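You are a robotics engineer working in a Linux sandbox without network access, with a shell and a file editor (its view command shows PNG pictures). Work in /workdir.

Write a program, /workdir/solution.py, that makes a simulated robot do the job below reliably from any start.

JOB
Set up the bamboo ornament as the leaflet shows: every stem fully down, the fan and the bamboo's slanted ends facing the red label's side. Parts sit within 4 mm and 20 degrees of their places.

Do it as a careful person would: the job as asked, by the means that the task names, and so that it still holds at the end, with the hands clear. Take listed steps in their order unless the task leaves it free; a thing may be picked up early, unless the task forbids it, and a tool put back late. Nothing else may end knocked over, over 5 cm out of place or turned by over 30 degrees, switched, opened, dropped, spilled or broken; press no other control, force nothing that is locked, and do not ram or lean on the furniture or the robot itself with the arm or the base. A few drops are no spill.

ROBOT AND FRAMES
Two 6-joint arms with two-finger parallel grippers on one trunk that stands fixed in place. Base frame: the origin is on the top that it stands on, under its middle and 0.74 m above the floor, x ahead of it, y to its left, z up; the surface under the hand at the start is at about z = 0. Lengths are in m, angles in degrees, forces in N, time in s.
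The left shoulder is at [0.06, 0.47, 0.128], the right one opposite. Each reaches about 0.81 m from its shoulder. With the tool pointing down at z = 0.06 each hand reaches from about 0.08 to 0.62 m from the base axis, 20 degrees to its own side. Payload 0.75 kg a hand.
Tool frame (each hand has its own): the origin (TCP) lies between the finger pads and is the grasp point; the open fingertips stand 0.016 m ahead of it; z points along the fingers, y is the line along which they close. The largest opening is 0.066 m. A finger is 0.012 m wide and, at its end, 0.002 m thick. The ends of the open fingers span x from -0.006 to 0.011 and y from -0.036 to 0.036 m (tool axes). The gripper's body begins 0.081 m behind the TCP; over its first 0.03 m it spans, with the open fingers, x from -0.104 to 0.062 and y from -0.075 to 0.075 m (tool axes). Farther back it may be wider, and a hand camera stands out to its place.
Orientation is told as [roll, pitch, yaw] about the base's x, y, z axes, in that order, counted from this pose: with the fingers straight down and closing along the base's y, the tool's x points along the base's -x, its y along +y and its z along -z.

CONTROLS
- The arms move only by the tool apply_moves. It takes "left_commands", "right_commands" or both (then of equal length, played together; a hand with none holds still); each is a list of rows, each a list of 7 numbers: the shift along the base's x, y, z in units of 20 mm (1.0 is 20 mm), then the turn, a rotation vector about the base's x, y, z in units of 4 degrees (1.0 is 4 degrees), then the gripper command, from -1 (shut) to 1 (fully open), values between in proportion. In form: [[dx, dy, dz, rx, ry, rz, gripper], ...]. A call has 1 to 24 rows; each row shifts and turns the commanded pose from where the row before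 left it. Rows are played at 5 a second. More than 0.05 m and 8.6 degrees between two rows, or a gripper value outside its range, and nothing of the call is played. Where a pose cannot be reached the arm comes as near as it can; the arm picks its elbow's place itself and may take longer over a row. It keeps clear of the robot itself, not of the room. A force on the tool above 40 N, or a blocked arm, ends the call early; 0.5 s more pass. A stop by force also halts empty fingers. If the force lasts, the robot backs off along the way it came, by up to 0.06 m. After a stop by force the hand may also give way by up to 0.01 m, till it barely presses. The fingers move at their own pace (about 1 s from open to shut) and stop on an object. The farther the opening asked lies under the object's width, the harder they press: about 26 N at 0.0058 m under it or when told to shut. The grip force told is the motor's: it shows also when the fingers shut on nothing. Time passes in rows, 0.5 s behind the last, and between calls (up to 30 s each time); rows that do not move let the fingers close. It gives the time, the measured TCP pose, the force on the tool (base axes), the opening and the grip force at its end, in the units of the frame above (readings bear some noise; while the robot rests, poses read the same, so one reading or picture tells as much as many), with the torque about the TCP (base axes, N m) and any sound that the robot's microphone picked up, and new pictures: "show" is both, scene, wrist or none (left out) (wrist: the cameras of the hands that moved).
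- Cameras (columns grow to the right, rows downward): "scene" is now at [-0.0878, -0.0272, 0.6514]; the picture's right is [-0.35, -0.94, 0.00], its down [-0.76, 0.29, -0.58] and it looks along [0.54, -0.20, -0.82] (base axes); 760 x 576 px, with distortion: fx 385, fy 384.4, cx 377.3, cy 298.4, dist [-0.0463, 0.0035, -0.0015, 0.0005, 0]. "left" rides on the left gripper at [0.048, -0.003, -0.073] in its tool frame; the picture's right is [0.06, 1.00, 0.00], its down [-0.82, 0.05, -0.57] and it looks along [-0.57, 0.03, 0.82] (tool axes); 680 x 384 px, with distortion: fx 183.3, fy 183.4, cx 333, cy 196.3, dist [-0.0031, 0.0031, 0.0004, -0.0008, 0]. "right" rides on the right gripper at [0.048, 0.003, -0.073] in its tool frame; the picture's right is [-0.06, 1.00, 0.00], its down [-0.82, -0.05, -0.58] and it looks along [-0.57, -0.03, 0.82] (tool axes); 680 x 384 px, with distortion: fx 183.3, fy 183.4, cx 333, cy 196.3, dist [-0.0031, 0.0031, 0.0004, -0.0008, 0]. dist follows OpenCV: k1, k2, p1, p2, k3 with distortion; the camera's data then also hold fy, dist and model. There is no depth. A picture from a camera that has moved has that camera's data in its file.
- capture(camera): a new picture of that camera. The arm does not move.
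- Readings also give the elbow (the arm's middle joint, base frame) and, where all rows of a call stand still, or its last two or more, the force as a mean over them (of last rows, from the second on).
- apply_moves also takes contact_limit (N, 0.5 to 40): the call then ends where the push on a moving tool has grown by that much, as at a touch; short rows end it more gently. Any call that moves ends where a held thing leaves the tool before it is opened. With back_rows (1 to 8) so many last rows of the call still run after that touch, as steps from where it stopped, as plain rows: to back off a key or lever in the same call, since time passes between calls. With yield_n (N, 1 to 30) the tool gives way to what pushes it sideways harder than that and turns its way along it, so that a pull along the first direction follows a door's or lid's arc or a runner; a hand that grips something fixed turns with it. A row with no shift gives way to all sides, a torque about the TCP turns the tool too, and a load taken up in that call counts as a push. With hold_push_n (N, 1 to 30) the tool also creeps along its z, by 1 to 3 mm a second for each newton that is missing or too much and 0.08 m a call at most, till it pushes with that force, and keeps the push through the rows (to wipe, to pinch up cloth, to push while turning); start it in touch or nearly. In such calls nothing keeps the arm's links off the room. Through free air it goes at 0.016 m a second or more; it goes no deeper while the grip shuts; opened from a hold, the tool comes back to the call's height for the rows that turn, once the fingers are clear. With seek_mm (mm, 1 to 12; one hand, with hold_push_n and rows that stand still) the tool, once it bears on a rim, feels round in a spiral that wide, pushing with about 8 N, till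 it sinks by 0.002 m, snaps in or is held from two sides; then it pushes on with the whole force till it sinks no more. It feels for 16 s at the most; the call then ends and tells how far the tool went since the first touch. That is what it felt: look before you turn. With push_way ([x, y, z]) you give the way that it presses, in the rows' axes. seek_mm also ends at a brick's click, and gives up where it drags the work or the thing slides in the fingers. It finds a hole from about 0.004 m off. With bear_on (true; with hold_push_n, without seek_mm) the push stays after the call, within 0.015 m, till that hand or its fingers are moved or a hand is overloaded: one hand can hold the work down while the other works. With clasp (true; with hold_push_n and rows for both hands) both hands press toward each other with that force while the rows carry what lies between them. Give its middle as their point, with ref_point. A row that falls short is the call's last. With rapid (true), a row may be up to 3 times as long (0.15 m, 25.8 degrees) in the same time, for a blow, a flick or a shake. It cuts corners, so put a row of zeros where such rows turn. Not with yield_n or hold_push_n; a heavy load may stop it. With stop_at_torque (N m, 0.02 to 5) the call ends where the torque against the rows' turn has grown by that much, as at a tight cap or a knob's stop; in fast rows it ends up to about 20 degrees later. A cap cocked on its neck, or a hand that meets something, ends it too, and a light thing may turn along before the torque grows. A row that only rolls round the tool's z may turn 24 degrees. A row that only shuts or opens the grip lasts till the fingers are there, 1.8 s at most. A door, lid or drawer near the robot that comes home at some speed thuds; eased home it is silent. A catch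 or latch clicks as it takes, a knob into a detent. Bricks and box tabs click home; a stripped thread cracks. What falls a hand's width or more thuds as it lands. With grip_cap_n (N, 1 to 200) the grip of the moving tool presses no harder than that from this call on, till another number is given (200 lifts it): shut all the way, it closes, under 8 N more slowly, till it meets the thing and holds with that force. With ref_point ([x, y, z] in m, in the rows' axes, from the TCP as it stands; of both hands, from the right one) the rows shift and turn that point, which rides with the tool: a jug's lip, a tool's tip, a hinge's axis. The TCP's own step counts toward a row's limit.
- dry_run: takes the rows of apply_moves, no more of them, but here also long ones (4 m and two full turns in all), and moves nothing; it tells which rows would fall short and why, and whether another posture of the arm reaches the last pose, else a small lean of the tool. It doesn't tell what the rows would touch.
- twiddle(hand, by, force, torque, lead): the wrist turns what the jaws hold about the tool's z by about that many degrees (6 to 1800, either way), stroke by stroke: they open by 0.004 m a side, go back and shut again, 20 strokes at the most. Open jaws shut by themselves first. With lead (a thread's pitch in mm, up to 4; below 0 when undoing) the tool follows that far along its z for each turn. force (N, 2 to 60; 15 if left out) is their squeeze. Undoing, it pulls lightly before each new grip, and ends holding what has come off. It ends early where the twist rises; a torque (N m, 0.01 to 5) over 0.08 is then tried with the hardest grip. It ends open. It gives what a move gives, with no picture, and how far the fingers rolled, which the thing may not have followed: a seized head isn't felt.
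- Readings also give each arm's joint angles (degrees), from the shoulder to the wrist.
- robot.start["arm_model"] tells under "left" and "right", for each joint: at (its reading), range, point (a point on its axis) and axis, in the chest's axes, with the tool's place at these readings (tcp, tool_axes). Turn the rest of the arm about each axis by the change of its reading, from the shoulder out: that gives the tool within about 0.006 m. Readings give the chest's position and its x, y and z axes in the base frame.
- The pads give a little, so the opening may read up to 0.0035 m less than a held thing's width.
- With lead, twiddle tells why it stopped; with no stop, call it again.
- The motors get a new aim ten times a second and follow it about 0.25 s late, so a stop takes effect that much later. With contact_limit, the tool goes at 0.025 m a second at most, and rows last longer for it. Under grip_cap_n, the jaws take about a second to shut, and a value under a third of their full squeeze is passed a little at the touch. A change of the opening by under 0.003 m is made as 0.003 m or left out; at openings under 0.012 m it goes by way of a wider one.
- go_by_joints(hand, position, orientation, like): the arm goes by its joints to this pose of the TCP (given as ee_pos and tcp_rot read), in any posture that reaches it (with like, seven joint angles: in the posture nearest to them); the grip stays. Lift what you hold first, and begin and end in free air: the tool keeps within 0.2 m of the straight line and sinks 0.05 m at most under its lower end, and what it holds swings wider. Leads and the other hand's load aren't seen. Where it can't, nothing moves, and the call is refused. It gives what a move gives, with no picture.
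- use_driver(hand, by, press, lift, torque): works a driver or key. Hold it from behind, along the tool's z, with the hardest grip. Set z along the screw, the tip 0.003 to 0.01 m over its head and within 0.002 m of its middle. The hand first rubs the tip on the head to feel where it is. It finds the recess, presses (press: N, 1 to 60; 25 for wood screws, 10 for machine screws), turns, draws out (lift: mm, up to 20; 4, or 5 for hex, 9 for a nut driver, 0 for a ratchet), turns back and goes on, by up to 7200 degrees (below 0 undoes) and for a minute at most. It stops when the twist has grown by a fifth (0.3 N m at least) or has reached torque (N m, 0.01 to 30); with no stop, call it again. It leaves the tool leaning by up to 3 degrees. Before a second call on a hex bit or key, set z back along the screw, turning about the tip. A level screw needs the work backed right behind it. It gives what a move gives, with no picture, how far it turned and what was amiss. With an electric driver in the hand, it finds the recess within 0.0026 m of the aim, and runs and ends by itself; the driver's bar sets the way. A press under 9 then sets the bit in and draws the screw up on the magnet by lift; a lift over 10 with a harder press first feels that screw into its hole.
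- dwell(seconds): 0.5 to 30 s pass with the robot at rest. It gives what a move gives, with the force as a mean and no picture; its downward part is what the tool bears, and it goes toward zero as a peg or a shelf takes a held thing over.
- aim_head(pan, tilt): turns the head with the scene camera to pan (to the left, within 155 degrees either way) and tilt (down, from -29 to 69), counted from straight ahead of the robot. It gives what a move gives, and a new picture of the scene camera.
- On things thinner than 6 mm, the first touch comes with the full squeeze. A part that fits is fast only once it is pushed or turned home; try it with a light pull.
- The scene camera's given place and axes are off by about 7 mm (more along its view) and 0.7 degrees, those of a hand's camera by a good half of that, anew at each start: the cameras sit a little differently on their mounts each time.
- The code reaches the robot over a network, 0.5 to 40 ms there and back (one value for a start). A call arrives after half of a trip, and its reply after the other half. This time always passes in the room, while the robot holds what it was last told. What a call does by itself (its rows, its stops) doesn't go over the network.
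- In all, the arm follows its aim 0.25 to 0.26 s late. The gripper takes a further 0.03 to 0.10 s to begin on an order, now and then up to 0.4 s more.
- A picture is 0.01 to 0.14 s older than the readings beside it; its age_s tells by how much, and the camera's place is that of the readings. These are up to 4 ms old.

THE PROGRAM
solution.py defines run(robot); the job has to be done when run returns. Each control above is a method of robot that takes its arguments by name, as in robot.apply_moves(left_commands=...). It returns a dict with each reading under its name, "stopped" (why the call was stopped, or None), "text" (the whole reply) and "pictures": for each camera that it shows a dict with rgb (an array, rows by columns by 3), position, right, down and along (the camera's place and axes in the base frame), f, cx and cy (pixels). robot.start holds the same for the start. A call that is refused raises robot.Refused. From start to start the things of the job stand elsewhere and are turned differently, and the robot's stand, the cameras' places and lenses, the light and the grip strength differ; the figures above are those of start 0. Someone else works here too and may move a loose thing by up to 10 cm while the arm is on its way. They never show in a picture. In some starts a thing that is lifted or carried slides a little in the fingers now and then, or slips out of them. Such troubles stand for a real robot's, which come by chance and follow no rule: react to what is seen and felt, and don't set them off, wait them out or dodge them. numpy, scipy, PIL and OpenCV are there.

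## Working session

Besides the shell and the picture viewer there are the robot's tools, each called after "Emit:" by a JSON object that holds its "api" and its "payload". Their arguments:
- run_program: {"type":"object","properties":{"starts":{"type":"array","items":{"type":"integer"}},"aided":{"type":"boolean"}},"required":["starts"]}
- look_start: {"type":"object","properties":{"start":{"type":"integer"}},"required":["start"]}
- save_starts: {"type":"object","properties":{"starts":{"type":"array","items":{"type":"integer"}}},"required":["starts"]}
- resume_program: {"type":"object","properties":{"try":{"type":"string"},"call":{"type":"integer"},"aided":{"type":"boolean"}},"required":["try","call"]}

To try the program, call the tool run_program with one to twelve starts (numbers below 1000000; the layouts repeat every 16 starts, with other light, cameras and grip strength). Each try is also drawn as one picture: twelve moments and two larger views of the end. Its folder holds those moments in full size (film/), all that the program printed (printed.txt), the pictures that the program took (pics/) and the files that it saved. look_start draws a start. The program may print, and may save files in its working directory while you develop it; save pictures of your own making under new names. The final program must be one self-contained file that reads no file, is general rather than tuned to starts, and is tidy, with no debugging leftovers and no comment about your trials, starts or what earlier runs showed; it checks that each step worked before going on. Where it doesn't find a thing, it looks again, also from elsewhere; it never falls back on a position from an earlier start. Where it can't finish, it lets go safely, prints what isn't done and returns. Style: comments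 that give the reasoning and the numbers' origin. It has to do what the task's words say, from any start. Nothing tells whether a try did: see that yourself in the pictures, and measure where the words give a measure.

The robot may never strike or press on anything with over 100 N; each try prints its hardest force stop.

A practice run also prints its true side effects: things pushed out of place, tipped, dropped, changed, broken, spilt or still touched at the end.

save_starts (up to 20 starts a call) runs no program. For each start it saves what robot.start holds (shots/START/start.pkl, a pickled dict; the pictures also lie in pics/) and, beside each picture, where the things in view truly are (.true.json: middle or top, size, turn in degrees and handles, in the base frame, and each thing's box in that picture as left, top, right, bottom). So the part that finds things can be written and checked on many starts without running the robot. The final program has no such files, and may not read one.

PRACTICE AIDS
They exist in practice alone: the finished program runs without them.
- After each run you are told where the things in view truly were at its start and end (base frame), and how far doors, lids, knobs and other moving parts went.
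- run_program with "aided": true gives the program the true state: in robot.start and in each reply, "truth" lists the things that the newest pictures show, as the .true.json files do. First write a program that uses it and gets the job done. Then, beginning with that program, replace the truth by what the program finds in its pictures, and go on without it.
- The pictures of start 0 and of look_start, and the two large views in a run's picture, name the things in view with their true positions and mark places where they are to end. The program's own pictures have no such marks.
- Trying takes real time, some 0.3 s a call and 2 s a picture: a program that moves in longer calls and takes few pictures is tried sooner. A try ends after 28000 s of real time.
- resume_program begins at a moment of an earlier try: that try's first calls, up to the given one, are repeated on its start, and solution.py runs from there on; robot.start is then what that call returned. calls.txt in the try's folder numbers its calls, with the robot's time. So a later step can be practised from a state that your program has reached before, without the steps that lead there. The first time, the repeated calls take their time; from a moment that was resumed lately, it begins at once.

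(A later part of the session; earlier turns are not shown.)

```bash
cd /workdir && cat src/i_job.py
```

```text
# ---------------------------------------------------------------- the job

CELLS = grid(np.arange(0.05, 0.62, 0.04), np.arange(-0.6, 0.2, 0.04), [0.03])  # the table, in spots
CLOSE, FAR = (0.11, 0.22), (0.2, 0.42)  # distances to look from


class Job:
    def __init__(self, robot):
        self.scene = Scene()
        self.arms = [Arm(robot, side, self.scene) for side in ("right", "left")]
        self.arms[0].other, self.arms[1].other = self.arms[::-1]
        self.attempt = {}  # {arm: tool pose} of the grasp or the placing that is under way

    @property
    def held(self):
        return self.arms[0].load or self.arms[1].load

    # ------------------------------------------------------------ looking

    def look_at(self, points, distances, earlier=(), weights=None, without=None, arms=None, merit=None):
        """Takes the view of some points that adds most to earlier ones. Gives None if there is
        none. An arm that holds a part stays where it is; an idle one gets out of the way."""
        weights = np.ones(len(points)) if weights is None else weights
        choices = []
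        for arm in arms or [arm for arm in self.arms if not arm.load]:
            q, cameras, gain = offers(arm, points, weights, distances, earlier,
                                      self.scene.things(without), bool(arm.other.load))
            gain *= (merit(q, cameras) if merit else 1) / (1 + 0.2 * norm((q - arm.q) * arm.LEVERS))
            choices += [(gain[n], arm, q[n]) for n in np.argsort(-gain)[:4] if gain[n] > 0]
        for _, arm, q in sorted(choices, key=lambda choice: -choice[0]):
            try:
                if not arm.other.load:
                    arm.make_room()
                return arm.travel(q, picture=True)
            except NoWay:
                continue
        return None

    def survey(self):
        """Looks the table over with both hand cameras. Most views also show the base's holes,
        from postures as different as can be, and so tell how each arm's readings are off."""
        scene, views, sightings = self.scene, [], []
        for arm, wanted in zip(self.arms, (9, 6)):
            def merit(q, cameras):
                been = [view.reading[0] for view in views if view.arm is arm]
                novelty = np.minimum(cdist(q, been).min(1), 1.6) if been else 1
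                if scene.base is None:
                    return novelty
                mouths = carry(scene.base, HOLE_MOUTHS)
                seen, directions = showing(arm.lens, arm.lens.open_area(arm.camera, arm.width),
                                           cameras, mouths, 0.27)
                return novelty * (0.1 + seen.min(1) * (directions[:, 0, 2] > 0.6))

            for _ in range(2 * wanted + 4):
                if sum(sighting[0].arm is arm for sighting in sightings) >= wanted:
                    break
                points, weights = CELLS, np.ones(len(CELLS))
                if scene.base is not None:
                    points = np.vstack([CELLS, carry(scene.base, HOLE_MOUTHS)])
                    weights = np.r_[weights, [len(CELLS) / len(HOLES) / 2] * len(HOLES)]
                view = self.look_at(points, FAR, views, weights, arms=[arm], merit=merit)
                if view:
                    views.append(view)
                    holes = find_holes(view)
                    if holes:
                        sightings.append((view, *holes))
                        scene.base, _ = calibrate(self.arms, sightings)
        for view in views:
            view.place()
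        sightings = [(view, *holes) for view in views if (holes := find_holes(view))]
        if any(sum(sighting[0].arm is arm for sighting in sightings) < 3 for arm in self.arms):
            raise Trouble("the base was not found")
        _, misfits = calibrate(self.arms, sightings)
        limit = max(1.1, np.median(misfits))
        scene.base, _ = calibrate(self.arms, [s for s, misfit in zip(sightings, misfits) if misfit <= limit])
        for arm in self.arms:
            balance(arm.lens, [view for view in views if view.arm is arm], scene.base)
        for view in views:
            view.place()
        scene.leaflet = find_leaflet(views, scene)
        self.take_stock(views)

    def take_stock(self, views):
        """Finds the lost parts in these views, and takes more of them till all are sure: close
        ones of what is doubtful, others from wherever the table has been seen least and, since
        the fan hardly shows edge on, from new sides of the stands."""
        scene = self.scene
        # A bamboo may pass for a shorter one, and any green for needles: hence this order.
        wanted = sorted((part for part in scene.parts if part.lost),
                        key=lambda part: (part.kind is PINE, -part.kind.length))
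        hints = {part: part.place for part in wanted}
        for rounds_left in range(5, -1, -1):
            doubtful = []
            for part in (part for part in wanted if part.lost):
                fit = find_part(part.kind, hints[part], views, scene)
                if fit and fit.merit > part.kind.plain * np.interp(rounds_left, [0, 4], [0.62, 0.8]):
                    part.put(fit.frame)
                elif fit and fit.merit > FAINT:
                    hints[part] = fit.frame
                    doubtful.append(axis_points(part.kind, fit.frame))
            find_stands(views, scene)
            scene.mind_the_lost()
            if not (rounds_left and scene.sought):
                break
            stands = [carry(stand.frame, stand.half * grid([-0.6, 0.6], [-0.6, 0.6], [5]))
                      for stand in scene.stands.values() if len(doubtful) < len(scene.sought) or rounds_left < 4]
            for points, distances in [(points, CLOSE) for points in doubtful * 2 + stands] + [(CELLS, FAR)]:
                view = self.look_at(points, distances, views)
                views += [view] if view else []
        # Now that it is known what hides what, all can be measured better.
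        for part in (part for part in wanted if not part.lost):
            fit = fit_standing(part.kind, part.frame, views, scene, scene.things(part))
            if borne_out(fit):
                part.put(fit.frame)

    def search(self):
        """Something is not where it was. Looks the table over anew, most of all around the last
        places of what is missing, and gives up all that the new views speak against."""
        scene, views = self.scene, []
        scene.unseen = []
        self.withdraw()
        for arm in self.arms:
            arm.set_opening(WIDEST)
        scene.mind_the_lost()
        weights = 0.2 + sum(np.exp(-(norm(CELLS - part.place[:3, 3]) / 0.13) ** 2)
                            for part in scene.parts if part.lost and part.place is not None)
        for _ in range(5):
            view = self.look_at(CELLS, (0.16, 0.34), views, weights * np.ones(len(CELLS)))
            views += [view] if view else []
        track_base(views, scene)
        for part in scene.standing():
            part.lost = absent(part, self.fit(part, part_guess(part.kind, part.frame, 2, 2, 8), views), views, scene)
        scene.stands = {half: stand for half, stand in scene.stands.items() if stand_stays(half, views, scene, 2)}
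        self.take_stock(views)

    def fit(self, part, guess, views, by_colour=False):
        scene = self.scene
        return Fitter(part.kind.look, guess, views, scene.things(part), scene.looks(part)).locate(scene.rng, by_colour)

    def verify(self, parts, views):
        """Measures parts in their holes. More views are taken of one that seems to be amiss."""
        scene = self.scene
        track_base(views, scene)
        for part in parts:
            hole, points = scene.hole_of(part), axis_points(part.kind, part.frame)
            guess = Guess(part.frame, part.frame, (0.7, 0.7, 4), (2, 2, 12 if part.kind.faces else 0))
            for more in (True, True, False):
                nearest = best_views(views, points, 4)
                fit = self.fit(part, guess, nearest)
                if borne_out(fit):
                    part.put(fit.frame)
                if not more or borne_out(fit) and scene.done(hole):
                    break
                view = self.look_at(points, CLOSE, views, without=part)
                if view:
                    views.append(view)
                    track_base([view], scene)
            part.lost = absent(part, fit, nearest, scene)

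    def inspect(self):
        """Goes over the whole ornament from several sides: a later part may have upset an earlier."""
        parts, views = [part for part in self.scene.parts if self.scene.hole_of(part) is not None], []
        points = np.vstack([part.point([45, part.kind.length - 15]) for part in parts])
        for _ in range(4):
            view = self.look_at(points + 25 * MM * Z, (0.15, 0.26), views)
            views += [view] if view else []
        self.verify(parts, views)

    # ------------------------------------------------------------ handling

    def pick(self, arm, part, way, azimuth):
        """Takes a part up, or out of the other hand."""
        scene, kind, giver = self.scene, part.kind, part.holder
        grasp, width = GRASPS[kind].tools[way, azimuth], GRASPS[kind].width[way]
        self.attempt = {arm: part.frame @ grasp}
        if not giver:
            arm.make_room()
        arm.get_clear()
        arm.set_opening(width + 2 * SPARE if giver else
                        best_opening(arm, part.frame @ grasp, width, scene.obstacles(part, LOW_TABLE)))
        views = [arm.travel(posture(backed_off(part.frame @ grasp), arm.shoulder)[0], picture=True)]
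        if giver:
            if not borne_out(self.measure(part, views + [giver.look()])):
                raise Trouble(f"the {kind.name} is not seen between the hands")
        else:
            fit = self.fit(part, part_guess(kind, part.frame, 2, 2, 6), views)
            if borne_out(fit):
                part.put(fit.frame)
            elif absent(part, fit, views, scene):
                part.lost = True
                raise Trouble(f"the {kind.name} is not where it was")
        tool = part.frame @ grasp
        arm.settle(backed_off(tool), (4, 3, 12))
        arm.glide(backed_off(tool, 0.4))
        arm.glide(tool)
        arm.settle(tool, (2.5, 2, 2.5))
        opening = arm.opening
        arm.set_opening(0)
        if not arm.grips(width):
            self.let_go(arm, opening)
            if not giver:
                part.lost = True
            raise Trouble(f"the fingers did not close on the {kind.name}")
        out, foot = way_out(part), part.point([5])
        part.pass_to(arm)
        # The fingers have centred it.
        part.grip[1, 3] -= carry(part.grip, GRASPS[kind].height[way] * MM * Z[None])[0, 1]
        if giver:
            self.let_go(giver, giver.width + 2 * SPARE)
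            return
        arm.lift(out)
        views = [arm.look()]
        self.measure(part, views)
        # A stem may jam in its hole and take the light stand along; then both are set down again.
        for half, stand in scene.stands.items():
            if stand.distance(foot)[0] < 0 and not stand_stays(half, views, scene, 4):
                arm.lift(-out)
                self.let_go(arm, opening)
                part.lost = True
                raise Trouble(f"the stand has come up with the {kind.name}")

    def let_go(self, arm, opening, picture=False):
        arm.set_opening(opening)
        if arm.load:
            arm.load.pass_to(None)
        return arm.glide(backed_off(arm.tool), picture)

    def measure(self, part, views, swing=3):
        """Finds out how a held part sits in the fingers, and gives that Fit. A pose far from the
        expected one has to fit clearly better to be believed."""
        fit = self.fit(part, grip_guess(part, 1, swing), views)
        for _ in range(3 * (fit.merit < part.kind.plain)):
            far = self.fit(part, grip_guess(part, 3, 20), views, by_colour=True)
            fit = max(fit, far._replace(merit=far.merit - 0.12), key=lambda fit: fit.merit)
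        if borne_out(fit):
            part.put(fit.frame)
        return fit

    def sight(self, part, spot, watching=False):
        """Measures a held part against the base, with its own hand's camera and with the other
        one. That looks at a spot from the side; it goes there first unless it is `watching` it."""
        scene, arm, base, grip = self.scene, part.holder, self.scene.base, part.grip
        # It should see the foot now, the stem and the head over the spot, and some of the base.
        points = np.vstack([part.point([3]), spot + np.outer([4, 13, 26, 42, 12 + part.kind.heart], Z * MM),
                            carry(base, HOLE_MOUTHS + 4 * MM * Z)])
        weights = np.r_[1, 3, 3, 1.5, 1, 1.5, [0.25] * len(HOLES)]

        def crosswise(_, cameras):
            return 1 - 0.6 * (unit(cameras[:, :3, 3] - spot) @ swing_way(part)) ** 2

        views = [arm.look(), arm.other.look()] if watching else [arm.look()]
        for stays in (watching, False, False):
            view = None if stays else self.look_at(points, CLOSE, views, weights, merit=crosswise)
            views += [view] if view else []
            track_base(views, scene)
            if np.abs(carry(scene.base, HOLE_MOUTHS) - carry(base, HOLE_MOUTHS)).max() > 10 * MM:
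                raise Trouble("the base has been moved")
            # Views that do not show the swing would only spoil what is known of it.
            fit = self.measure(part, views, 3 if any(swing_shows(part, view, scene.things()) for view in views) else 0.5)
            if borne_out(fit):
                break
        # Seen along its length, bamboo mirrors the base. Such a faint outline will do if it is
        # just where it should be.
        if fit.merit < FAINT or norm(fit.frame[:3, 3] - part.frame[:3, 3]) > 3 * MM:
            raise Unseen(f"the {part.kind.name} is not seen in the fingers")
        part.put(fit.frame)
        if norm(part.grip[:3, 3] - grip[:3, 3]) > 12 * MM:
            raise Trouble(f"the {part.kind.name} has shifted in the fingers")

    def lower(self, part, mouth, aside):
        """Lowers a part into a hole in short steps, steering its foot to a point `aside` from
        the middle. The joints give about a millimetre for a newton, so a foot that lands on the
        rim shows as steps that fall short while the force grows."""
        arm, aim, inside, owed, idle_force, mark = part.holder, mouth + aside, False, 0, -np.inf, -2.8 * MM
        for _ in range(24):
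            foot = part.point(0)
            height = foot[2] - mouth[2]
            if height < LET_GO - (HOLE_DEPTH - 2) * MM:
                return
            if height < -3 * MM and not inside:
                aim, inside = foot, True  # the hole has shown where it truly is
            miss = (aim - foot) * [1, 1, 0]
            if norm(miss) < (0.8 if inside else 0.5) * MM or -3 * MM < height < 1 * MM:
                miss[:] = 0  # on the rim, a sideways move would drag the base along
            down = 3.5 * MM if -5 * MM < height < 9 * MM else 5.5 * MM
            arm.nudge(0.8 * miss - down * Z)
            short = down - (foot[2] - part.point(0)[2])
            owed = owed + short if short > 0.4 * down else 0
            if height > 3 * MM:
                idle_force = max(idle_force, arm.force[2])  # the joints' friction
            if owed > (10 if height > 8 * MM else 6) * MM or owed > 2 * MM and arm.force[2] > idle_force + 3:
                # Eased, a foot that has only caught on its chamfer slips in; then it is worth going on.
                arm.nudge(0.6 * owed * Z)
                if part.point(0)[2] - mouth[2] > mark:
                    return
                mark, owed = part.point(0)[2] - mouth[2] - 1 * MM, 0

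    def insert(self, part, hole, turned):
        scene, arm = self.scene, part.holder

        def mouth():
            return carry(scene.base, HOLE_MOUTHS)[hole]

        def tool_at(height):
            return scene.seat(hole) @ turn(Z, turned) @ along(Z, height) @ inverse(part.grip)

        self.attempt = {arm: tool_at(LET_GO)}
        arm.make_room()
        arm.other.set_opening(WIDEST)
        # Held from the side, it swings along its own camera's line of sight, and the bamboos may
        # hide its hole from the other camera. So that one first gets to see it high above them.
        if tool_at(0)[2, 2] > -0.8 and hole > ORDER.index(MIDDLE):
            with suppress(NoWay):
                arm.travel(posture(arm.clear_of(tool_at(HOVER), 0.12), arm.shoulder)[0])
                self.sight(part, part.point(0))
            arm.make_room()
        # It arrives well clear of its neighbours, as it is not yet known just how it is held.
        arm.travel(posture(arm.clear_of(tool_at(HOVER), 10 * MM), arm.shoulder)[0])
        arm.ahead = [tool_at(HOVER), tool_at(LET_GO), backed_off(tool_at(LET_GO))]
        self.sight(part, mouth())
        arm.settle(tool_at(HOVER + 10 * MM), (3, 3, 3))
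        arm.glide(tool_at(HOVER))
        self.sight(part, mouth(), watching=True)
        # A hole takes a foot that is up to 1.8 mm off. If it does not, other views are tried, and
        # then points all round.
        for peck in range(7):
            self.lower(part, mouth(), turn(Z, peck * 90 * DEG)[:3, 0] * (1.8 * MM if peck > 2 else 0))
            self.sight(part, mouth(), watching=peck != 1)
            height = part.point(0)[2] - HOLE_FLOOR * MM
            if height < (HOLE_DEPTH - 9) * MM:
                break
            arm.lift((HOVER - height) * Z)
            arm.settle(tool_at(HOVER), (3, 3, 4))
        else:
            raise Trouble(f"the {part.kind.name} did not go into its hole")
        view = self.let_go(arm, best_opening(arm, arm.tool, arm.width + 2 * MM, scene.obstacles()), picture=True)
        arm.ahead = []
        part.put(scene.seat(hole) @ turn(Z, heading(part.frame) - heading(scene.base)))
        self.verify([part], [view, arm.other.look()])

    def hand_over(self, plan):
        part, giver = plan.part, plan.part.holder
        frame, way, azimuth = plan.meeting()
        giver.make_room()
        giver.travel(posture(frame @ inverse(part.grip), giver.shoulder)[0])
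        self.pick(giver.other, part, way, azimuth)

    def put_down(self, part):
        """Lays a held part on the table. It may roll, so it has to be looked for afterwards."""
        arm, tool = part.holder, resting_place(part)
        arm.make_room()
        arm.travel(posture(shift(HOVER * Z) @ tool, arm.shoulder)[0])
        arm.glide(tool)
        self.let_go(arm, min(arm.width + 2 * SPARE, WIDEST))
        part.lost = True

    # ------------------------------------------------------------ the whole of it

    def advance(self, hole, whim):
        """Takes the next step toward filling a hole."""
        scene, kind, self.attempt = self.scene, ORDER[hole], {}
        if self.held and self.held.kind is not kind:
            self.put_down(self.held)
        placed = [scene.part_in(other) for other in range(len(HOLES)) if scene.done(other)]
        parts = [part for part in scene.parts if part.kind is kind and part not in placed]
        if not self.held and (scene.unsure or all(part.lost for part in parts)):
            self.search()
            return
        if self.held:
            plan = Plan(self.arms, self.held, hole, whim)
        else:
            parts = [part for part in parts if part is scene.part_in(hole)] or parts
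            plans = [Plan(self.arms, part, hole, whim) for part in parts if not part.lost]
            (cost, arm, way, azimuth), plan = min(((plan.first_grasp(), plan) for plan in plans),
                                                  key=lambda entry: entry[0][0])
            if not np.isfinite(cost):
                # Either the room kept for a lost part bars the way, or this one is misjudged.
                plan.part.lost, scene.sought = not any(part.lost for part in scene.parts), []
                raise Trouble(f"no way was found to take the {kind.name}")
            self.pick(arm, plan.part, way, azimuth)
        cost, turned = plan.seating()
        if np.isfinite(cost):
            self.insert(plan.part, hole, turned)
        else:
            self.hand_over(plan)

    def recover(self, trouble, regrasp):
        """Takes note of a part that has left the fingers, and draws a held one out of the base.
        It is laid down if it is to be grasped anew, or if it is not known how it is held."""
        print("Trying again:", trouble)
        for arm, tool in self.attempt.items():
            arm.shunned.append(posture(tool, arm.shoulder)[0])
        for arm in self.arms:
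            arm.ahead, part = [], arm.load
            if part:
                arm.call("dwell", seconds=1)  # emptied fingers take that long to shut
            if part and arm.emptied():
                part.pass_to(None)
                part.lost = True
                # If it has slid back into its hole, the fingers may still be around its tip.
                arm.set_opening(arm.held_width + SPARE)
                arm.glide(arm.clear_of(arm.tool, CUT * MM))
            elif part:
                foot = carry(inverse(self.scene.base), part.point([0]))[0]
                below = HOLE_FLOOR * MM + HOVER - foot[2]
                if np.abs(foot[:2]).max() < BASE_HALF * MM and below > 0:
                    arm.lift(below * Z)
                if regrasp or isinstance(trouble, Unseen):
                    self.put_down(part)

    def fill(self, hole):
        troubles = 0
        for arm in self.arms:
            arm.shunned = []
        for _ in range(16):
            if self.scene.done(hole):
                return
            try:
                self.advance(hole, whim=min(0.7 * troubles, 3))
            except Trouble as trouble:
                troubles += 1
                try:
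                    self.recover(trouble, regrasp=troubles % 3 == 0)
                except Trouble as further:
                    print("Still in trouble:", further)
        if not self.scene.done(hole):
            raise Trouble(f"the {ORDER[hole].name} could not be set")

    def missing(self):
        return [hole for hole in range(len(HOLES)) if not self.scene.done(hole)]

    def build(self):
        self.survey()
        for _ in range(3):
            for hole in self.missing():
                self.fill(hole)
            self.inspect()
            if not self.missing():
                return

    def withdraw(self):
        for arm in self.arms:
            arm.make_room()

    def leave(self):
        """Lets go of what is still held, and takes both hands away."""
        for _ in range(3):
            with suppress(Trouble):
                if self.held:
                    self.put_down(self.held)
        for arm in self.arms:
            if arm.load:
                arm.touch_down()
                self.let_go(arm, min(arm.width + 2 * SPARE, WIDEST))
        self.withdraw()


def run(robot):
    job = Job(robot)
    for stage in job.build, job.leave:
        try:
            stage()
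        except Trouble as trouble:
            print("Giving up:", trouble)
    missing = [ORDER[hole].name for hole in job.missing()]
    print("Not in place: " + ", ".join(missing) if missing else "The ornament is set up.")
```

```bash
cd /workdir && cat src/d_arm.py && cat src/c_parts.py
```

```text
# ---------------------------------------------------------------- moving an arm

class Arm:
    """One arm. Its readings are off by some mm and degrees; `errors` holds what explains that:
    six joint offsets, a shift of the shoulder, and a shift and a turn of the camera on its mount.
    Everything outside this class is in true poses and true joint angles."""

    ERROR_SIZES = np.r_[np.array([1, 0.5, 0.5, 2.5, 1.5, 2.5]) * DEG, [2.5 * MM] * 3,
                        [3 * MM] * 3, [0.4 * DEG] * 3]
    LEVERS = np.array([0.6, 0.6, 0.5, 0.25, 0.3, 0.13])  # how far each joint moves the hand, m/rad
    # A joint sags under its command by this much for each metre of lever that the arm's weight has
    # on it, and friction holds it till the command leads it by SLACK (both from logged moves; the
    # slack on the low side, as too much of it would make the joint overshoot).
    SOFTNESS = np.array([0, 2.15, 2.0, 4.5, 2.3, 0]) * DEG
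    SLACK = np.array([0.22, 0.55, 0.38, 0.05, 0.05, 0.28]) * DEG

    def __init__(self, robot, side, scene):
        self.robot, self.side, self.scene = robot, side, scene
        self.other, self.errors = None, np.zeros(len(self.ERROR_SIZES))
        self.opening = WIDEST  # as told to the fingers
        self.load = None       # the Part in the fingers
        self.held_width = 0    # their opening when they took it
        self.ahead = []        # tool poses that it is about to take; the other arm keeps off them
        self.shunned = []      # postures in which a step has gone wrong
        # The robot keeps the hand, taken as wide open, out of this (mapped with dry_run).
        self.guard = cylinder(shift(SHOULDERS[side] * [1, 1, 0]), 119, (0, 88))
        self.take_reading(robot.start)
        self.lead = np.zeros(6)  # where each joint's command lies within its slack
        picture = robot.start["pictures"][side]
        axes = np.array([picture["right"], picture["down"], picture["along"]]).T
        camera = pose(Rotation.from_matrix(axes).as_matrix(), picture["position"])
        self.mount = inverse(self.reading[1]) @ camera
        self.lens = Lens(picture)

    def take_reading(self, reply):
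        joints = np.delete(reply[self.side + "_joint angles"], 2) * DEG
        if self.side == "left":
            joints *= [-1, 1, 1, -1, 1, -1]  # its rolling joints count the other way
        rotation = Rotation.from_euler("xyz", reply[self.side + "_tcp_rot"], degrees=True)
        self.reading = joints, pose(rotation.as_matrix() @ np.diag([-1, 1, -1]),
                                    reply[self.side + "_ee_pos"])
        self.width = reply[self.side + "_gripper_width"]
        self.force = np.array(reply[self.side + "_wrist_force"])

    def true_tool(self, joints, read_tool, errors):
        shoulder = SHOULDERS[self.side]
        return (links(joints + errors[:6], shoulder + errors[6:9])[0]
                @ inverse(links(joints, shoulder)[0]) @ read_tool)

    @property
    def shoulder(self):
        return SHOULDERS[self.side] + self.errors[6:9]

    @property
    def camera(self):
        """The camera's pose on the tool."""
        return self.mount @ twist(self.errors[9:])

    @property
    def tool(self):
        return self.true_tool(*self.reading, self.errors)

    @property
    def q(self):
        return posture(self.tool, self.shoulder)[0]

    def on_tool(self):
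        """The balls that ride on the tool as it is now, its load among them."""
        balls = gripper_balls(self.width)
        return np.vstack([balls, self.load.balls_in(self.load.grip)]) if self.load else balls

    def balls(self, tools, on_tool):
        """Centres and radii of the arm in all of these poses together."""
        centres, radii = arm_balls(posture(np.array(tools), self.shoulder)[0], self.shoulder, on_tool)
        return centres.reshape(-1, 3), np.tile(radii, len(tools))

    def claim(self):
        """The room that the other arm has to leave to this one."""
        return self.balls([self.tool] + self.ahead, self.on_tool())

    def screen(self, ahead=()):
        """What of it may hide something from the other arm's camera."""
        return self.balls([self.tool, *ahead], gripper_balls(self.width))

    def clearance(self, q, on_tool=None, solids=None, shun_other=True):
        """The least gap to anything in postures q. Parts far from the TCP count as a little
        bigger, since a degree or two of sag moves them more."""
        on_tool = self.on_tool() if on_tool is None else on_tool
        centres, radii = arm_balls(q, self.shoulder, on_tool)
        count = len(on_tool)
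        radii[:count] += 0.03 * norm(on_tool[:, :3])
        gap = gaps(centres, radii, self.scene.obstacles() if solids is None else solids,
                   self.other.claim() if shun_other else None).min(-1)
        own = norm(centres[..., :count:3, None, :] - centres[..., None, -4:, :])
        read_tool, hand = links(q - self.errors[:6], SHOULDERS[self.side])[0], gripper_balls(WIDEST)
        return np.min([gap, (own - radii[:count:3, None] - radii[-4:]).min((-1, -2)),
                       gaps(carry(read_tool, hand[:, :3]), hand[:, 3], [self.guard]).min(-1)], 0)

    def call(self, control, **arguments):
        try:
            reply = getattr(self.robot, control)(**arguments)
        except self.robot.Refused as refusal:
            raise Trouble(f"the robot refused a move: {refusal}") from None
        self.take_reading(reply)
        self.other.take_reading(reply)
        return reply

    def sag(self, q):
        """The weight counts as one part at the hand's middle and 0.35 of that at the elbow."""
        tool, elbow, wrist = links(q[:, None] + 1e-4 * np.vstack([np.zeros(6), np.eye(6)]), self.shoulder)
        height = 0.35 * elbow[..., 2] + wrist[..., 2] + 0.1 * tool[..., 2, 2]
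        return self.SOFTNESS * (height[:, 1:] - height[:, :1]) / 1e-4

    def follow(self, postures, picture=False):
        """Moves through these postures. The rows count from where the arm is read to be, and allow
        for the change in its sag. Where a joint turns round, its command crosses the slack at once."""
        path, leads = np.vstack([self.q, postures]), [self.lead]
        for step in np.diff(path, axis=0):
            leads.append(np.clip(leads[-1] + 10 * step, -self.SLACK, self.SLACK))
        aims = links(path + leads + self.sag(path) - self.errors[:6], SHOULDERS[self.side])[0]
        rows = []
        for step in difference(aims[:-1], aims[1:]) / ([20 * MM] * 3 + [4 * DEG] * 3):
            count = int(max(norm(step[:3]) / 2.4, norm(step[3:]) / 2.1)) + 1  # within a row's limits
            rows += [[*map(float, step / count), self.grip_command]] * count
        self.lead = np.zeros(6)
        view = self.play(rows, picture)
        # A joint that has not stirred has taken up its part of the move in its slack.
        stuck = np.abs(self.q - path[0]) < 0.15 * DEG
        self.lead = np.clip(leads[-1] + stuck * (path[-1] - self.q), -self.SLACK, self.SLACK)
        return view

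    @property
    def grip_command(self):
        return float(np.clip(2 * self.opening / WIDEST - 1, -1, 1))

    def still(self, count):
        return [[0.0] * 6 + [self.grip_command]] * count

    def play(self, rows, picture=False):
        """Plays rows; gives a View from their end if asked. A stop, or a load lost, is Trouble."""
        rows = rows + self.still(2 if picture else 0)
        for first in range(0, len(rows), 24):
            last = first + 24 >= len(rows)
            reply = self.call("apply_moves", show="wrist" if picture and last else "none",
                              **{self.side + "_commands": rows[first:first + 24]})
            if reply["stopped"]:
                raise Trouble(f"the {self.side} arm was stopped: {reply['stopped']}")
            if self.load and self.emptied():
                raise Trouble(f"the {self.load.kind.name} has slipped out of the fingers")
        return View(self, reply) if picture else None

    def look(self):
        return self.play([], picture=True)

    def line(self, goal, step=10 * MM):
        """Postures that take the tool straight to a pose."""
        start = self.tool
        way = difference(start, goal)
        count = int(np.ceil(max(norm(way[:3]) / step, norm(way[3:]) / (5 * DEG), 1)))
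        steps = twist(np.linspace(0, 1, count + 1)[1:, None] * way)
        poses = pose(steps[:, :3, :3] @ start[:3, :3], steps[:, :3, 3] + start[:3, 3])
        return posture(poses, self.shoulder)[0]

    def glide(self, goal, picture=False):
        return self.follow(self.line(goal), picture)

    def nudge(self, offset):
        self.glide(shift(offset) @ self.tool)

    def settle(self, goal, within):
        """Works the tool in on a pose, as friction leaves it short. `within`: mm along its axes."""
        before = np.inf
        for _ in range(5):
            miss = difference(ORIGIN, inverse(goal) @ self.tool)
            if (np.abs(miss[:3]) < np.multiply(within, MM)).all() and norm(miss[3:]) < 1.5 * DEG:
                return
            if norm(miss[:3]) > max(0.8 * before, 8 * MM):
                raise Trouble(f"something holds the {self.side} hand up")
            before = norm(miss[:3])
            self.glide(goal)

    def lift(self, offset):
        """Moves by an offset, and on along it till the readings show that it has got there."""
        goal, way = self.tool[:3, 3] + offset, unit(offset)
        for _ in range(3):
            left = (goal - self.tool[:3, 3]) @ way
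            if left < 3 * MM:
                return
            self.nudge(left * way)

    def touch_down(self):
        """Goes straight down till it meets something, by 0.36 m at the most."""
        rows = [[0, 0, -0.75, 0, 0, 0, self.grip_command]] * 24
        self.call("apply_moves", show="none", contact_limit=6, **{self.side + "_commands": rows})

    def set_opening(self, opening):
        if abs(opening - self.opening) > 1 * MM:
            self.opening = min(opening, WIDEST)
            self.play(self.still(1))

    def grips(self, width):
        """Whether the shut fingers have met something about that wide. The pads give up to 3.5 mm,
        and a sprig's head is thinner in places than its outline."""
        return width - 9 * MM < self.width < width + 4 * MM

    def emptied(self):
        """Whether the fingers have lost their hold; on a good one they close by 1.2 mm at most."""
        return self.width < max(self.held_width - 4 * MM, 0.4 * MM)

    def clear_of(self, tool, least=0.0):
        """The pose nearest to the given one, and at least so much higher, that has 15 mm of room
        all round and a straight way to it that is nowhere tighter than there."""
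        offsets = np.vstack([grid([-1, 0, 1], [-1, 0, 1], [0]) * side + height * Z for side in (10 * MM, 22 * MM)
                             for height in np.r_[0, 6, 12:140:16] * MM + least]
                            + [np.outer(np.r_[15:100:15] * -MM, tool[:3, 2]) + least * Z])
        q, room = posture(along(offsets, np.linspace(0, 1, 7)) @ tool, self.shoulder)
        gap = self.clearance(q)
        lack = (np.maximum(15 * MM - gap[-1], 0) + 3 * np.maximum(gap[0] - gap.min(0), 0)
                + np.maximum(np.minimum(room[0], 0) - room.min(0), 0))
        return shift(offsets[(norm(offsets) + 15 * lack).argmin()]) @ tool

    def get_clear(self):
        for enough in (10 * MM, 4 * MM, 0):
            if self.clearance(self.q) < enough:
                self.glide(self.clear_of(self.tool))

    def route(self, goal, rng):
        """Postures from here to a goal, joined by straight runs in the joints that keep clear of
        everything. A tree of runs grows from either end toward random stops till the two meet."""
        ends = np.array([self.q, goal])
        on_tool, solids = self.on_tool(), self.scene.obstacles()
        at_ends = self.clearance(ends, on_tool, solids)
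        if at_ends[1] < 0 or (goal < LOWEST - 3 * DEG).any() or (goal > HIGHEST + 3 * DEG).any():
            raise NoWay(f"the {self.side} arm cannot be where it should go")

        def reach(a, b):
            """Gives b if the run from a to b is free, else a posture short of what blocks it.
            Near its ends a way may be as tight as they are; it has to open up from there."""
            q = np.linspace(a, b, int(np.abs(b - a) @ self.LEVERS / (15 * MM)) + 3)
            away = norm((q[:, None] - ends) * self.LEVERS)
            needed = np.minimum((at_ends - 3 * MM + 0.06 * care * away).min(1), care * 18 * MM)
            blocked = self.clearance(q, on_tool, solids) < needed
            return q[int(0.7 * blocked.argmax())] if blocked.any() else b

        def grow(tree, stop):
            way = min(tree, key=lambda way: norm((way[-1] - stop) * self.LEVERS))
            tree.append(way + [reach(way[-1], stop)])
            return tree[-1]

        def shortened(way):
            for _ in range(50):
                a, b = np.sort(rng.integers(0, len(way) - 1, 2))
                cut = [way[n] + rng.choice([n == b, rng.random()]) * (way[n + 1] - way[n]) for n in (a, b)]
                if a < b and reach(*cut) is cut[1]:
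                    way = way[:a + 1] + cut + way[b + 1:]
                    way = [q for q, before in zip(way, [np.inf] + way) if norm(q - before) > 1e-6]
            return np.array(way)

        care = 1
        if reach(ends[0], goal) is goal:
            return ends
        # The stops lie around the straight way, mostly above it, and ever farther out. From under
        # the other arm the only way out may be backward, so some lie behind the tool.
        count = 600
        share = np.clip(rng.uniform(-0.4, 1.4, (count, 1)), 0, 1)
        size, spread = rng.uniform(0.1, 1, (count, 1)), np.linspace(0.5, 3, count)[:, None]
        tools = links(ends[0] * (1 - share) + ends[1] * share, self.shoulder)[0]
        up = np.where(rng.random((count, 1)) < 0.2, -tools[:, :3, 2], Z)
        tools[:, :3, 3] += size * (spread * rng.normal(0, 0.05, (count, 3)) + 0.2 * up)
        tools = tools @ twist(size * spread * rng.normal(0, [0] * 3 + [0.25] * 3, (count, 6)))
        trees = [[ends[0]]], [[ends[1]]]
        for n, stop in enumerate(np.clip(posture(tools, self.shoulder)[0], LOWEST, HIGHEST)):
            care = np.interp(n, [200, count], [1, 0.4])  # a tight way is better than none
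            first = grow(trees[n % 2], stop)
            second = grow(trees[1 - n % 2], first[-1])
            if second[-1] is first[-1]:
                way = first + second[-2::-1]
                return shortened(way[::-1] if n % 2 else way)
        raise NoWay(f"no free way for the {self.side} arm")

    def travel(self, goal, picture=False):
        """Goes to a posture around the obstacles, slowly at both ends and where it is tight."""
        self.get_clear()
        way = self.route(goal, self.scene.rng)
        fine = np.vstack([np.linspace(a, b, 30)[1:] for a, b in zip(way, way[1:])])
        fine = np.vstack([way[:1], fine])
        tools = links(fine, self.shoulder)[0]
        steps = difference(tools[:-1], tools[1:])
        # A row is at most 32 mm, 7.5 degrees of the tool and 10 degrees of any joint.
        rows = np.max([norm(steps[:, :3]) / (32 * MM), norm(steps[:, 3:]) / (7.5 * DEG),
                       np.abs(np.diff(fine, axis=0)).max(1) / (10 * DEG)], 0)
        time = np.r_[0, np.cumsum(rows * np.interp(self.clearance(fine[1:]), [18 * MM, AMPLE], [1.7, 1]))]
        pace = np.minimum(1, 0.4 * (1 + np.arange(int(time[-1]) + 3)))
        pace = np.minimum(pace, pace[::-1])
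        ticks = np.cumsum(pace) / pace.sum() * time[-1]
        postures = np.stack([np.interp(ticks, time, joint) for joint in fine.T], 1)
        return self.follow(postures, picture)

    def park(self):
        """Goes high over its own side of the table, out of the other arm's way."""
        tool = shift([0.27, SHOULDERS[self.side][1], 0.36]) @ tool_facing(0, 0)
        goal = posture(tool, self.shoulder)[0]
        if np.abs(goal - self.q).max() > 6 * DEG:
            self.travel(goal)

    def make_room(self):
        """Sends the other arm away. If this one bars its way, this one goes first."""
        try:
            self.other.park()
        except NoWay:
            self.park()
            self.other.park()

# ---------------------------------------------------------------- the ornament
# Sizes in mm, measured on the parts. The base's frame lies on the table under its middle with
# the red label toward -y. A part's frame lies in its foot with z along its stem; the fan and the
# bamboos' slanted ends face its -y, so a part in its place is turned just like the base.
BASE_HALF, BASE_TOP, RIM_TOP, HOLE_FLOOR = 75, 65, 68, 35
HOLE_DEPTH = BASE_TOP - HOLE_FLOOR
STEM, CANE = 5.8, 13.8  # radii of the sprigs' stems and of the bamboos
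HOLES = MM * np.array([(17, 5), (-17, 5), (0, 40), (-51, 44), (51, 44),
                       (55, -8), (-55, -8), (28, -46), (-28, -46)])
HOLE_RADII = MM * np.array([14.4] * 3 + [6.4] * 6)
HOLE_MOUTHS = np.c_[HOLES, np.full(len(HOLES), BASE_TOP * MM)]


CUT, BORE = 40, 9.3  # the slanted end's drop from back to front, and the radius of its hollow
STEM_PROFILE = [(0, 4.6), (1.5, STEM), (52, STEM)]


class Kind:
    """A sort of part: a round stem up to the neck, and above it a head of the given radius.
    `faces` is the number of its sides that may face the label; 0 if that does not matter.
    `holds` lists where the fingers may take it: (height, half its thickness there).
    `plain` is the usual merit of its outline's fit where it stands or lies free."""

    faces, depth, plain = 0, None, 0.75

    def __init__(self, name, length, neck, stem, head, colour):
        self.name, self.length, self.neck, self.stem, self.head = name, length, neck, stem, head
        self.colour, self.look = colour, Look(colour)
        self.heart = (neck + length) / 2  # the middle of what has that colour
        self.holds = [(height, stem) for height in np.r_[neck - 8:14:-13]]

    def add_stem(self, head_colours):
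        # Its lowest 30 mm may be in a hole, so wood says nothing there.
        self.look.add_round_patches(0, [(0, STEM), (30, STEM)], 4, BROWN, head_colours | WOOD)
        self.look.add_round_patches(0, [(30, STEM), (52, STEM)], 5, BROWN, head_colours)
        self.look.add_piece(np.vstack([ring(r, z) for z, r in STEM_PROFILE]), 0.15, BROWN | DARK)

    def stem_balls(self):
        return [(0, 0, z, self.stem) for z in np.arange(self.stem, self.neck, self.stem + 3)]


class Bamboo(Kind):
    faces = 1

    def __init__(self, name, length):
        super().__init__(name, length, length - CUT, CANE, CANE, GREEN)
        self.heart = length / 2 - 5
        self.holds = [(height, CANE) for height in np.r_[self.neck + 1:14:-14]]
        slope, middle = 1.48, length - CUT / 2
        normal = unit(np.array([0, -slope, 1]))
        waist = (self.neck + 15) / 2
        self.look.add_round_patches(0, [(0, CANE), (30, CANE)], 4, GREEN, WOOD | PALE)
        self.look.add_round_patches(0, [(30, CANE), (waist, CANE)], 5, GREEN)
        self.look.add_round_patches(1, [(waist, CANE), (self.neck - 10, CANE)], 5, GREEN)
        self.look.add_round_patches(2, [(self.neck - 10, CANE), (length, CANE)], 10, GREEN,
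                                    keep=lambda p: p[:, 2] < middle + slope * p[:, 1] - 2)
        self.look.add_patches(2, ring(11.6, middle, 14, slope), 60 * normal, WOOD | PALE)
        self.look.add_patches(2, ring(5.5, middle, 6, slope), 60 * normal, WOOD | BROWN | PRINT, DARK)
        self.look.add_around(ring(CANE + 8, 45, 5), ring(8, length + 2, 6, slope), ring(8, length + 15, 6))
        rim = ring(CANE, middle, 24, slope)
        # Rings along its length keep its sides in the outline where one end is behind the camera.
        tube = np.vstack([ring(CANE - 1.4, 0)] + [ring(CANE - 0.2, z) for z in np.r_[1.5:self.neck:35]])
        self.look.add_piece(np.vstack([tube, rim]), 0.3,
                            np.repeat([GREEN, GREEN | WOOD | PALE], [len(tube), len(rim)]))
        self.look.add_piece(rim, 0.3, WOOD | PALE, normals=normal)
        self.look.add_piece(ring(CANE - 1.4, 0)[::-1], 0.3, WOOD | PALE, normals=-Z)  # the foot is closed and pale
        self.look.add_piece(ring(BORE, middle, 24, slope), 0.2, tint=DARKER, normals=normal)
        for node in np.r_[length - 54:HOLE_DEPTH:-55]:  # light bands, 4 mm wide
            for z, sense in (node - 2, 1), (node + 2, -1):
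                self.look.add_piece(ring(CANE, z)[::sense], 0.3, tint=YELLOWER, normals=ring(1, 0)[::sense])

    def solids(self, frame):
        return [cylinder(frame, CANE, (0, self.length), slant=CUT)]

    def balls(self):
        """(n, 4) in the part's frame, the foot first."""
        return MM * np.array(self.stem_balls() + [(0, 0, self.neck + 2, CANE),
                                                  (0, 4, self.length - 22, 11), (0, 8, self.length - 8, 7)])


class Sprig(Kind):
    """Its head is given as a profile [(z, radius)]."""

    def __init__(self, name, profile, colour, plain, other_colours=0, rough=1.8):
        super().__init__(name, profile[-1][0], profile[0][0], STEM, max(r for _, r in profile), colour)
        self.plain = plain
        self.add_stem(colour | other_colours)
        low, high = profile[1][0] + 4, profile[-2][0] - 5  # where its sides run about parallel
        self.holds += [(height, self.head) for height in np.linspace(low, high, 1 + (high - low) // 10)]
        profile = [(self.neck, 0)] + profile + [(self.length, 0)]
        shade = DARK * (colour == NEEDLES)  # dark needles lose their hue
        self.look.add_round_patches(1, profile[:4], 7, colour | other_colours, shade)
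        self.look.add_round_patches(2, profile[3:], 7, colour, other_colours | shade)
        self.look.add_around(ring(self.head + 7, self.heart, 8), ring(6, self.length + 8, 3),
                             ring(12, self.neck - 10, 3))
        self.look.add_piece(np.vstack([ring(r, z) for z, r in profile[1:-1]]), rough, colour | other_colours)

    def solids(self, frame):
        return [cylinder(frame, STEM, (0, self.neck + 4)),
                cylinder(frame, self.head, (self.neck, self.length), dome=7)]

    def balls(self):
        end = min(self.head, (self.length - self.neck) / 2)
        return MM * np.array(self.stem_balls() + [
            (0, 0, z, self.head) for z in np.linspace(self.neck + end, self.length - end, 4)])


class Fan(Kind):
    """A plate, `depth` thick either way: a sector of 40 mm radius and 86 degrees from the stem's
    top, with a red sun on both faces."""

    faces, depth = 2, 2

    def __init__(self, name):
        super().__init__(name, 90, 56, STEM, 27, GOLD)
        self.add_stem(GOLD | RED)
        self.heart = 76
        self.holds += [(72, self.depth), (80, self.depth)]
        radius, angle = grid([15, 22, 29, 36], np.linspace(-36, 36, 6) * DEG).T
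        arc = np.linspace(-43, 43, 9) * DEG
        rim = np.c_[39 * np.sin(arc), 0 * arc, 50 + 39 * np.cos(arc)]
        for side in (-1, 1):
            points = np.c_[radius * np.sin(angle), 0 * angle + 2 * side, 50 + radius * np.cos(angle)]
            sun = np.hypot(points[:, 0], points[:, 2] - 76) < 7.3
            areas = np.outer(radius * 1.75, side * Y)
            self.look.add_patches(1, points[~sun], areas[~sun], GOLD, RED)
            self.look.add_patches(2, ring(4, 0, 5)[:, [0, 2, 1]] + [0, 2 * side, 76], 30 * side * Y, RED)
        self.look.add_patches(1, rim, 35 * (rim - 50 * Z) / 40, GOLD, WOOD)
        self.look.add_around(rim * 1.2 - 10 * Z, grid([-12, 12], [-12, 12], [76]), ring(18, 52, 4))
        plate = np.vstack([rim, [(-4, 0, 55.5), (4, 0, 55.5)]])
        self.look.add_piece(np.vstack([plate - 1.7 * Y, plate + 1.7 * Y]), 0.5, GOLD)

    def solids(self, frame):
        thick = (-self.depth, self.depth)
        return [cylinder(frame, STEM, (0, self.neck)), Solid(frame, (-16, 16), thick, (self.neck, 90)),
                Solid(frame, (-self.head, self.head), thick, (68, 85))]

    def balls(self):
        return MM * np.array(self.stem_balls() + [(0, 0, 68, 9)]
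                             + [(x, 0, 85 - x * x / 60, 6) for x in range(-22, 23, 11)])


SHORT, MIDDLE, TALL = Bamboo("short bamboo", 125), Bamboo("middle bamboo", 155), Bamboo("tall bamboo", 185)
PINE = Sprig("pine sprig", [(60, 4), (78, 12.5), (95, 14), (114, 13.5), (126, 6)], NEEDLES, 1.05)
BERRY = Sprig("berry sprig", [(61, 6), (68, 12.8), (90, 13), (103, 12.5), (115, 5)], RED, 1.15)
PLUM = Sprig("plum blossom sprig", [(62, 5), (69, 10.5), (95, 11), (116, 10.5), (124, 5)], PINK, 0.82)
KALE = Sprig("kale rosette", [(50, 14.5), (58, 20.7), (66, 21.5), (73, 15.5), (77, 8)], PURPLE, 1.2, NEEDLES, 1.2)
FAN = Fan("gold fan")
ORDER = [SHORT, MIDDLE, TALL, PINE, PINE, BERRY, PLUM, FAN, KALE]  # the leaflet's, and HOLES'


def block_look(half_x, half_y, height):
    """The outline of a wooden block and of its top."""
    look = Look(WOOD)
    look.add_around(grid([-half_x - 8, half_x + 8], np.linspace(-half_y, half_y, 5), [height]),
                    grid(np.linspace(-half_x, half_x, 5), [-half_y - 8, half_y + 8], [height]))
    top = grid([-half_x, half_x], [-half_y, half_y], [height])[[0, 2, 3, 1]]
    look.add_piece(np.vstack([top, top * [1, 1, 0]]), 0.5, WOOD | PALE | BROWN | GOLD)
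    look.add_piece(top, 0.25, WOOD | PALE, normals=Z)
    return look


def base_look():
    look = block_look(BASE_HALF, BASE_HALF, RIM_TOP)
    for quarter in range(4):
        side = turn(Z, quarter * 90 * DEG)
        wall = side @ shift(-BASE_HALF * Y) @ turn(X, 90 * DEG)
        look.add_flat_patches(0, side @ shift(RIM_TOP * Z), (-75, 68), (-74, -68), 14, WOOD, PART_COLOURS)
        look.add_flat_patches(1, side @ shift(BASE_TOP * Z), (-62, 62), (-66, -56), 20, PALE | WOOD, PART_COLOURS)
        look.add_flat_patches(2, wall, (-75, 75), (2, 14), 20, WOOD | GOLD | BROWN)
        look.add_flat_patches(3, wall, (-24, 24), (24, 44), 12, WOOD | GOLD | BROWN if quarter else RED)
    for mouth, radius in zip(HOLE_MOUTHS / MM, HOLE_RADII / MM):
        look.add_patches(4, mouth + ring(0.5 * radius, 0, 3), 50 * Z, DARK | BROWN | PART_COLOURS)
        look.add_piece(mouth + ring(radius, 0), 0.1, tint=DARKER, normals=Z)
    return look


STAND_TOP, STAND_FLOOR = 28, 6


def stand_look(half_x, half_y):
    look = block_look(half_x, half_y, STAND_TOP)
    look.add_flat_patches(0, shift(STAND_TOP * Z), (-half_x, half_x), (-half_y, half_y), 11,
                          WOOD, PART_COLOURS | BROWN)
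    return look


# The leaflet's frame lies in the middle of its lower edge, its face toward -y.
LEAFLET_HALF, LEAFLET_SLOPE, LEAFLET_LEAN = 210, 300, 28 * DEG


def leaflet_look():
    """Its three brown pictures, and the blank paper around them."""
    look, sheet = Look(), shift([-5, 0, 0]) @ turn(X, 90 * DEG - LEAFLET_LEAN)
    for x, y in ((92, 190), (20, 120)), ((-12, 55), (25, 55)), ((-188, -128), (168, 212)):
        look.add_flat_patches(0, sheet, x, y, 14, PRINT, PART_COLOURS)
    for x, y in (((-205, 205), (3, 14)), ((66, 84), (14, 125)), ((196, 208), (14, 280)),
                 ((-40, -22), (14, 135)), ((-208, -198), (14, 240)), ((-205, -120), (226, 238)),
                 ((-205, 205), (140, 148))):
        look.add_flat_patches(1, sheet, x, y, 16, PALE)
    return look


BASE_LOOK, LEAFLET_LOOK = base_look(), leaflet_look()
STANDS = {half: stand_look(*half) for half in ((83, 64), (64, 64))}  # the bamboos', the sprigs'
```

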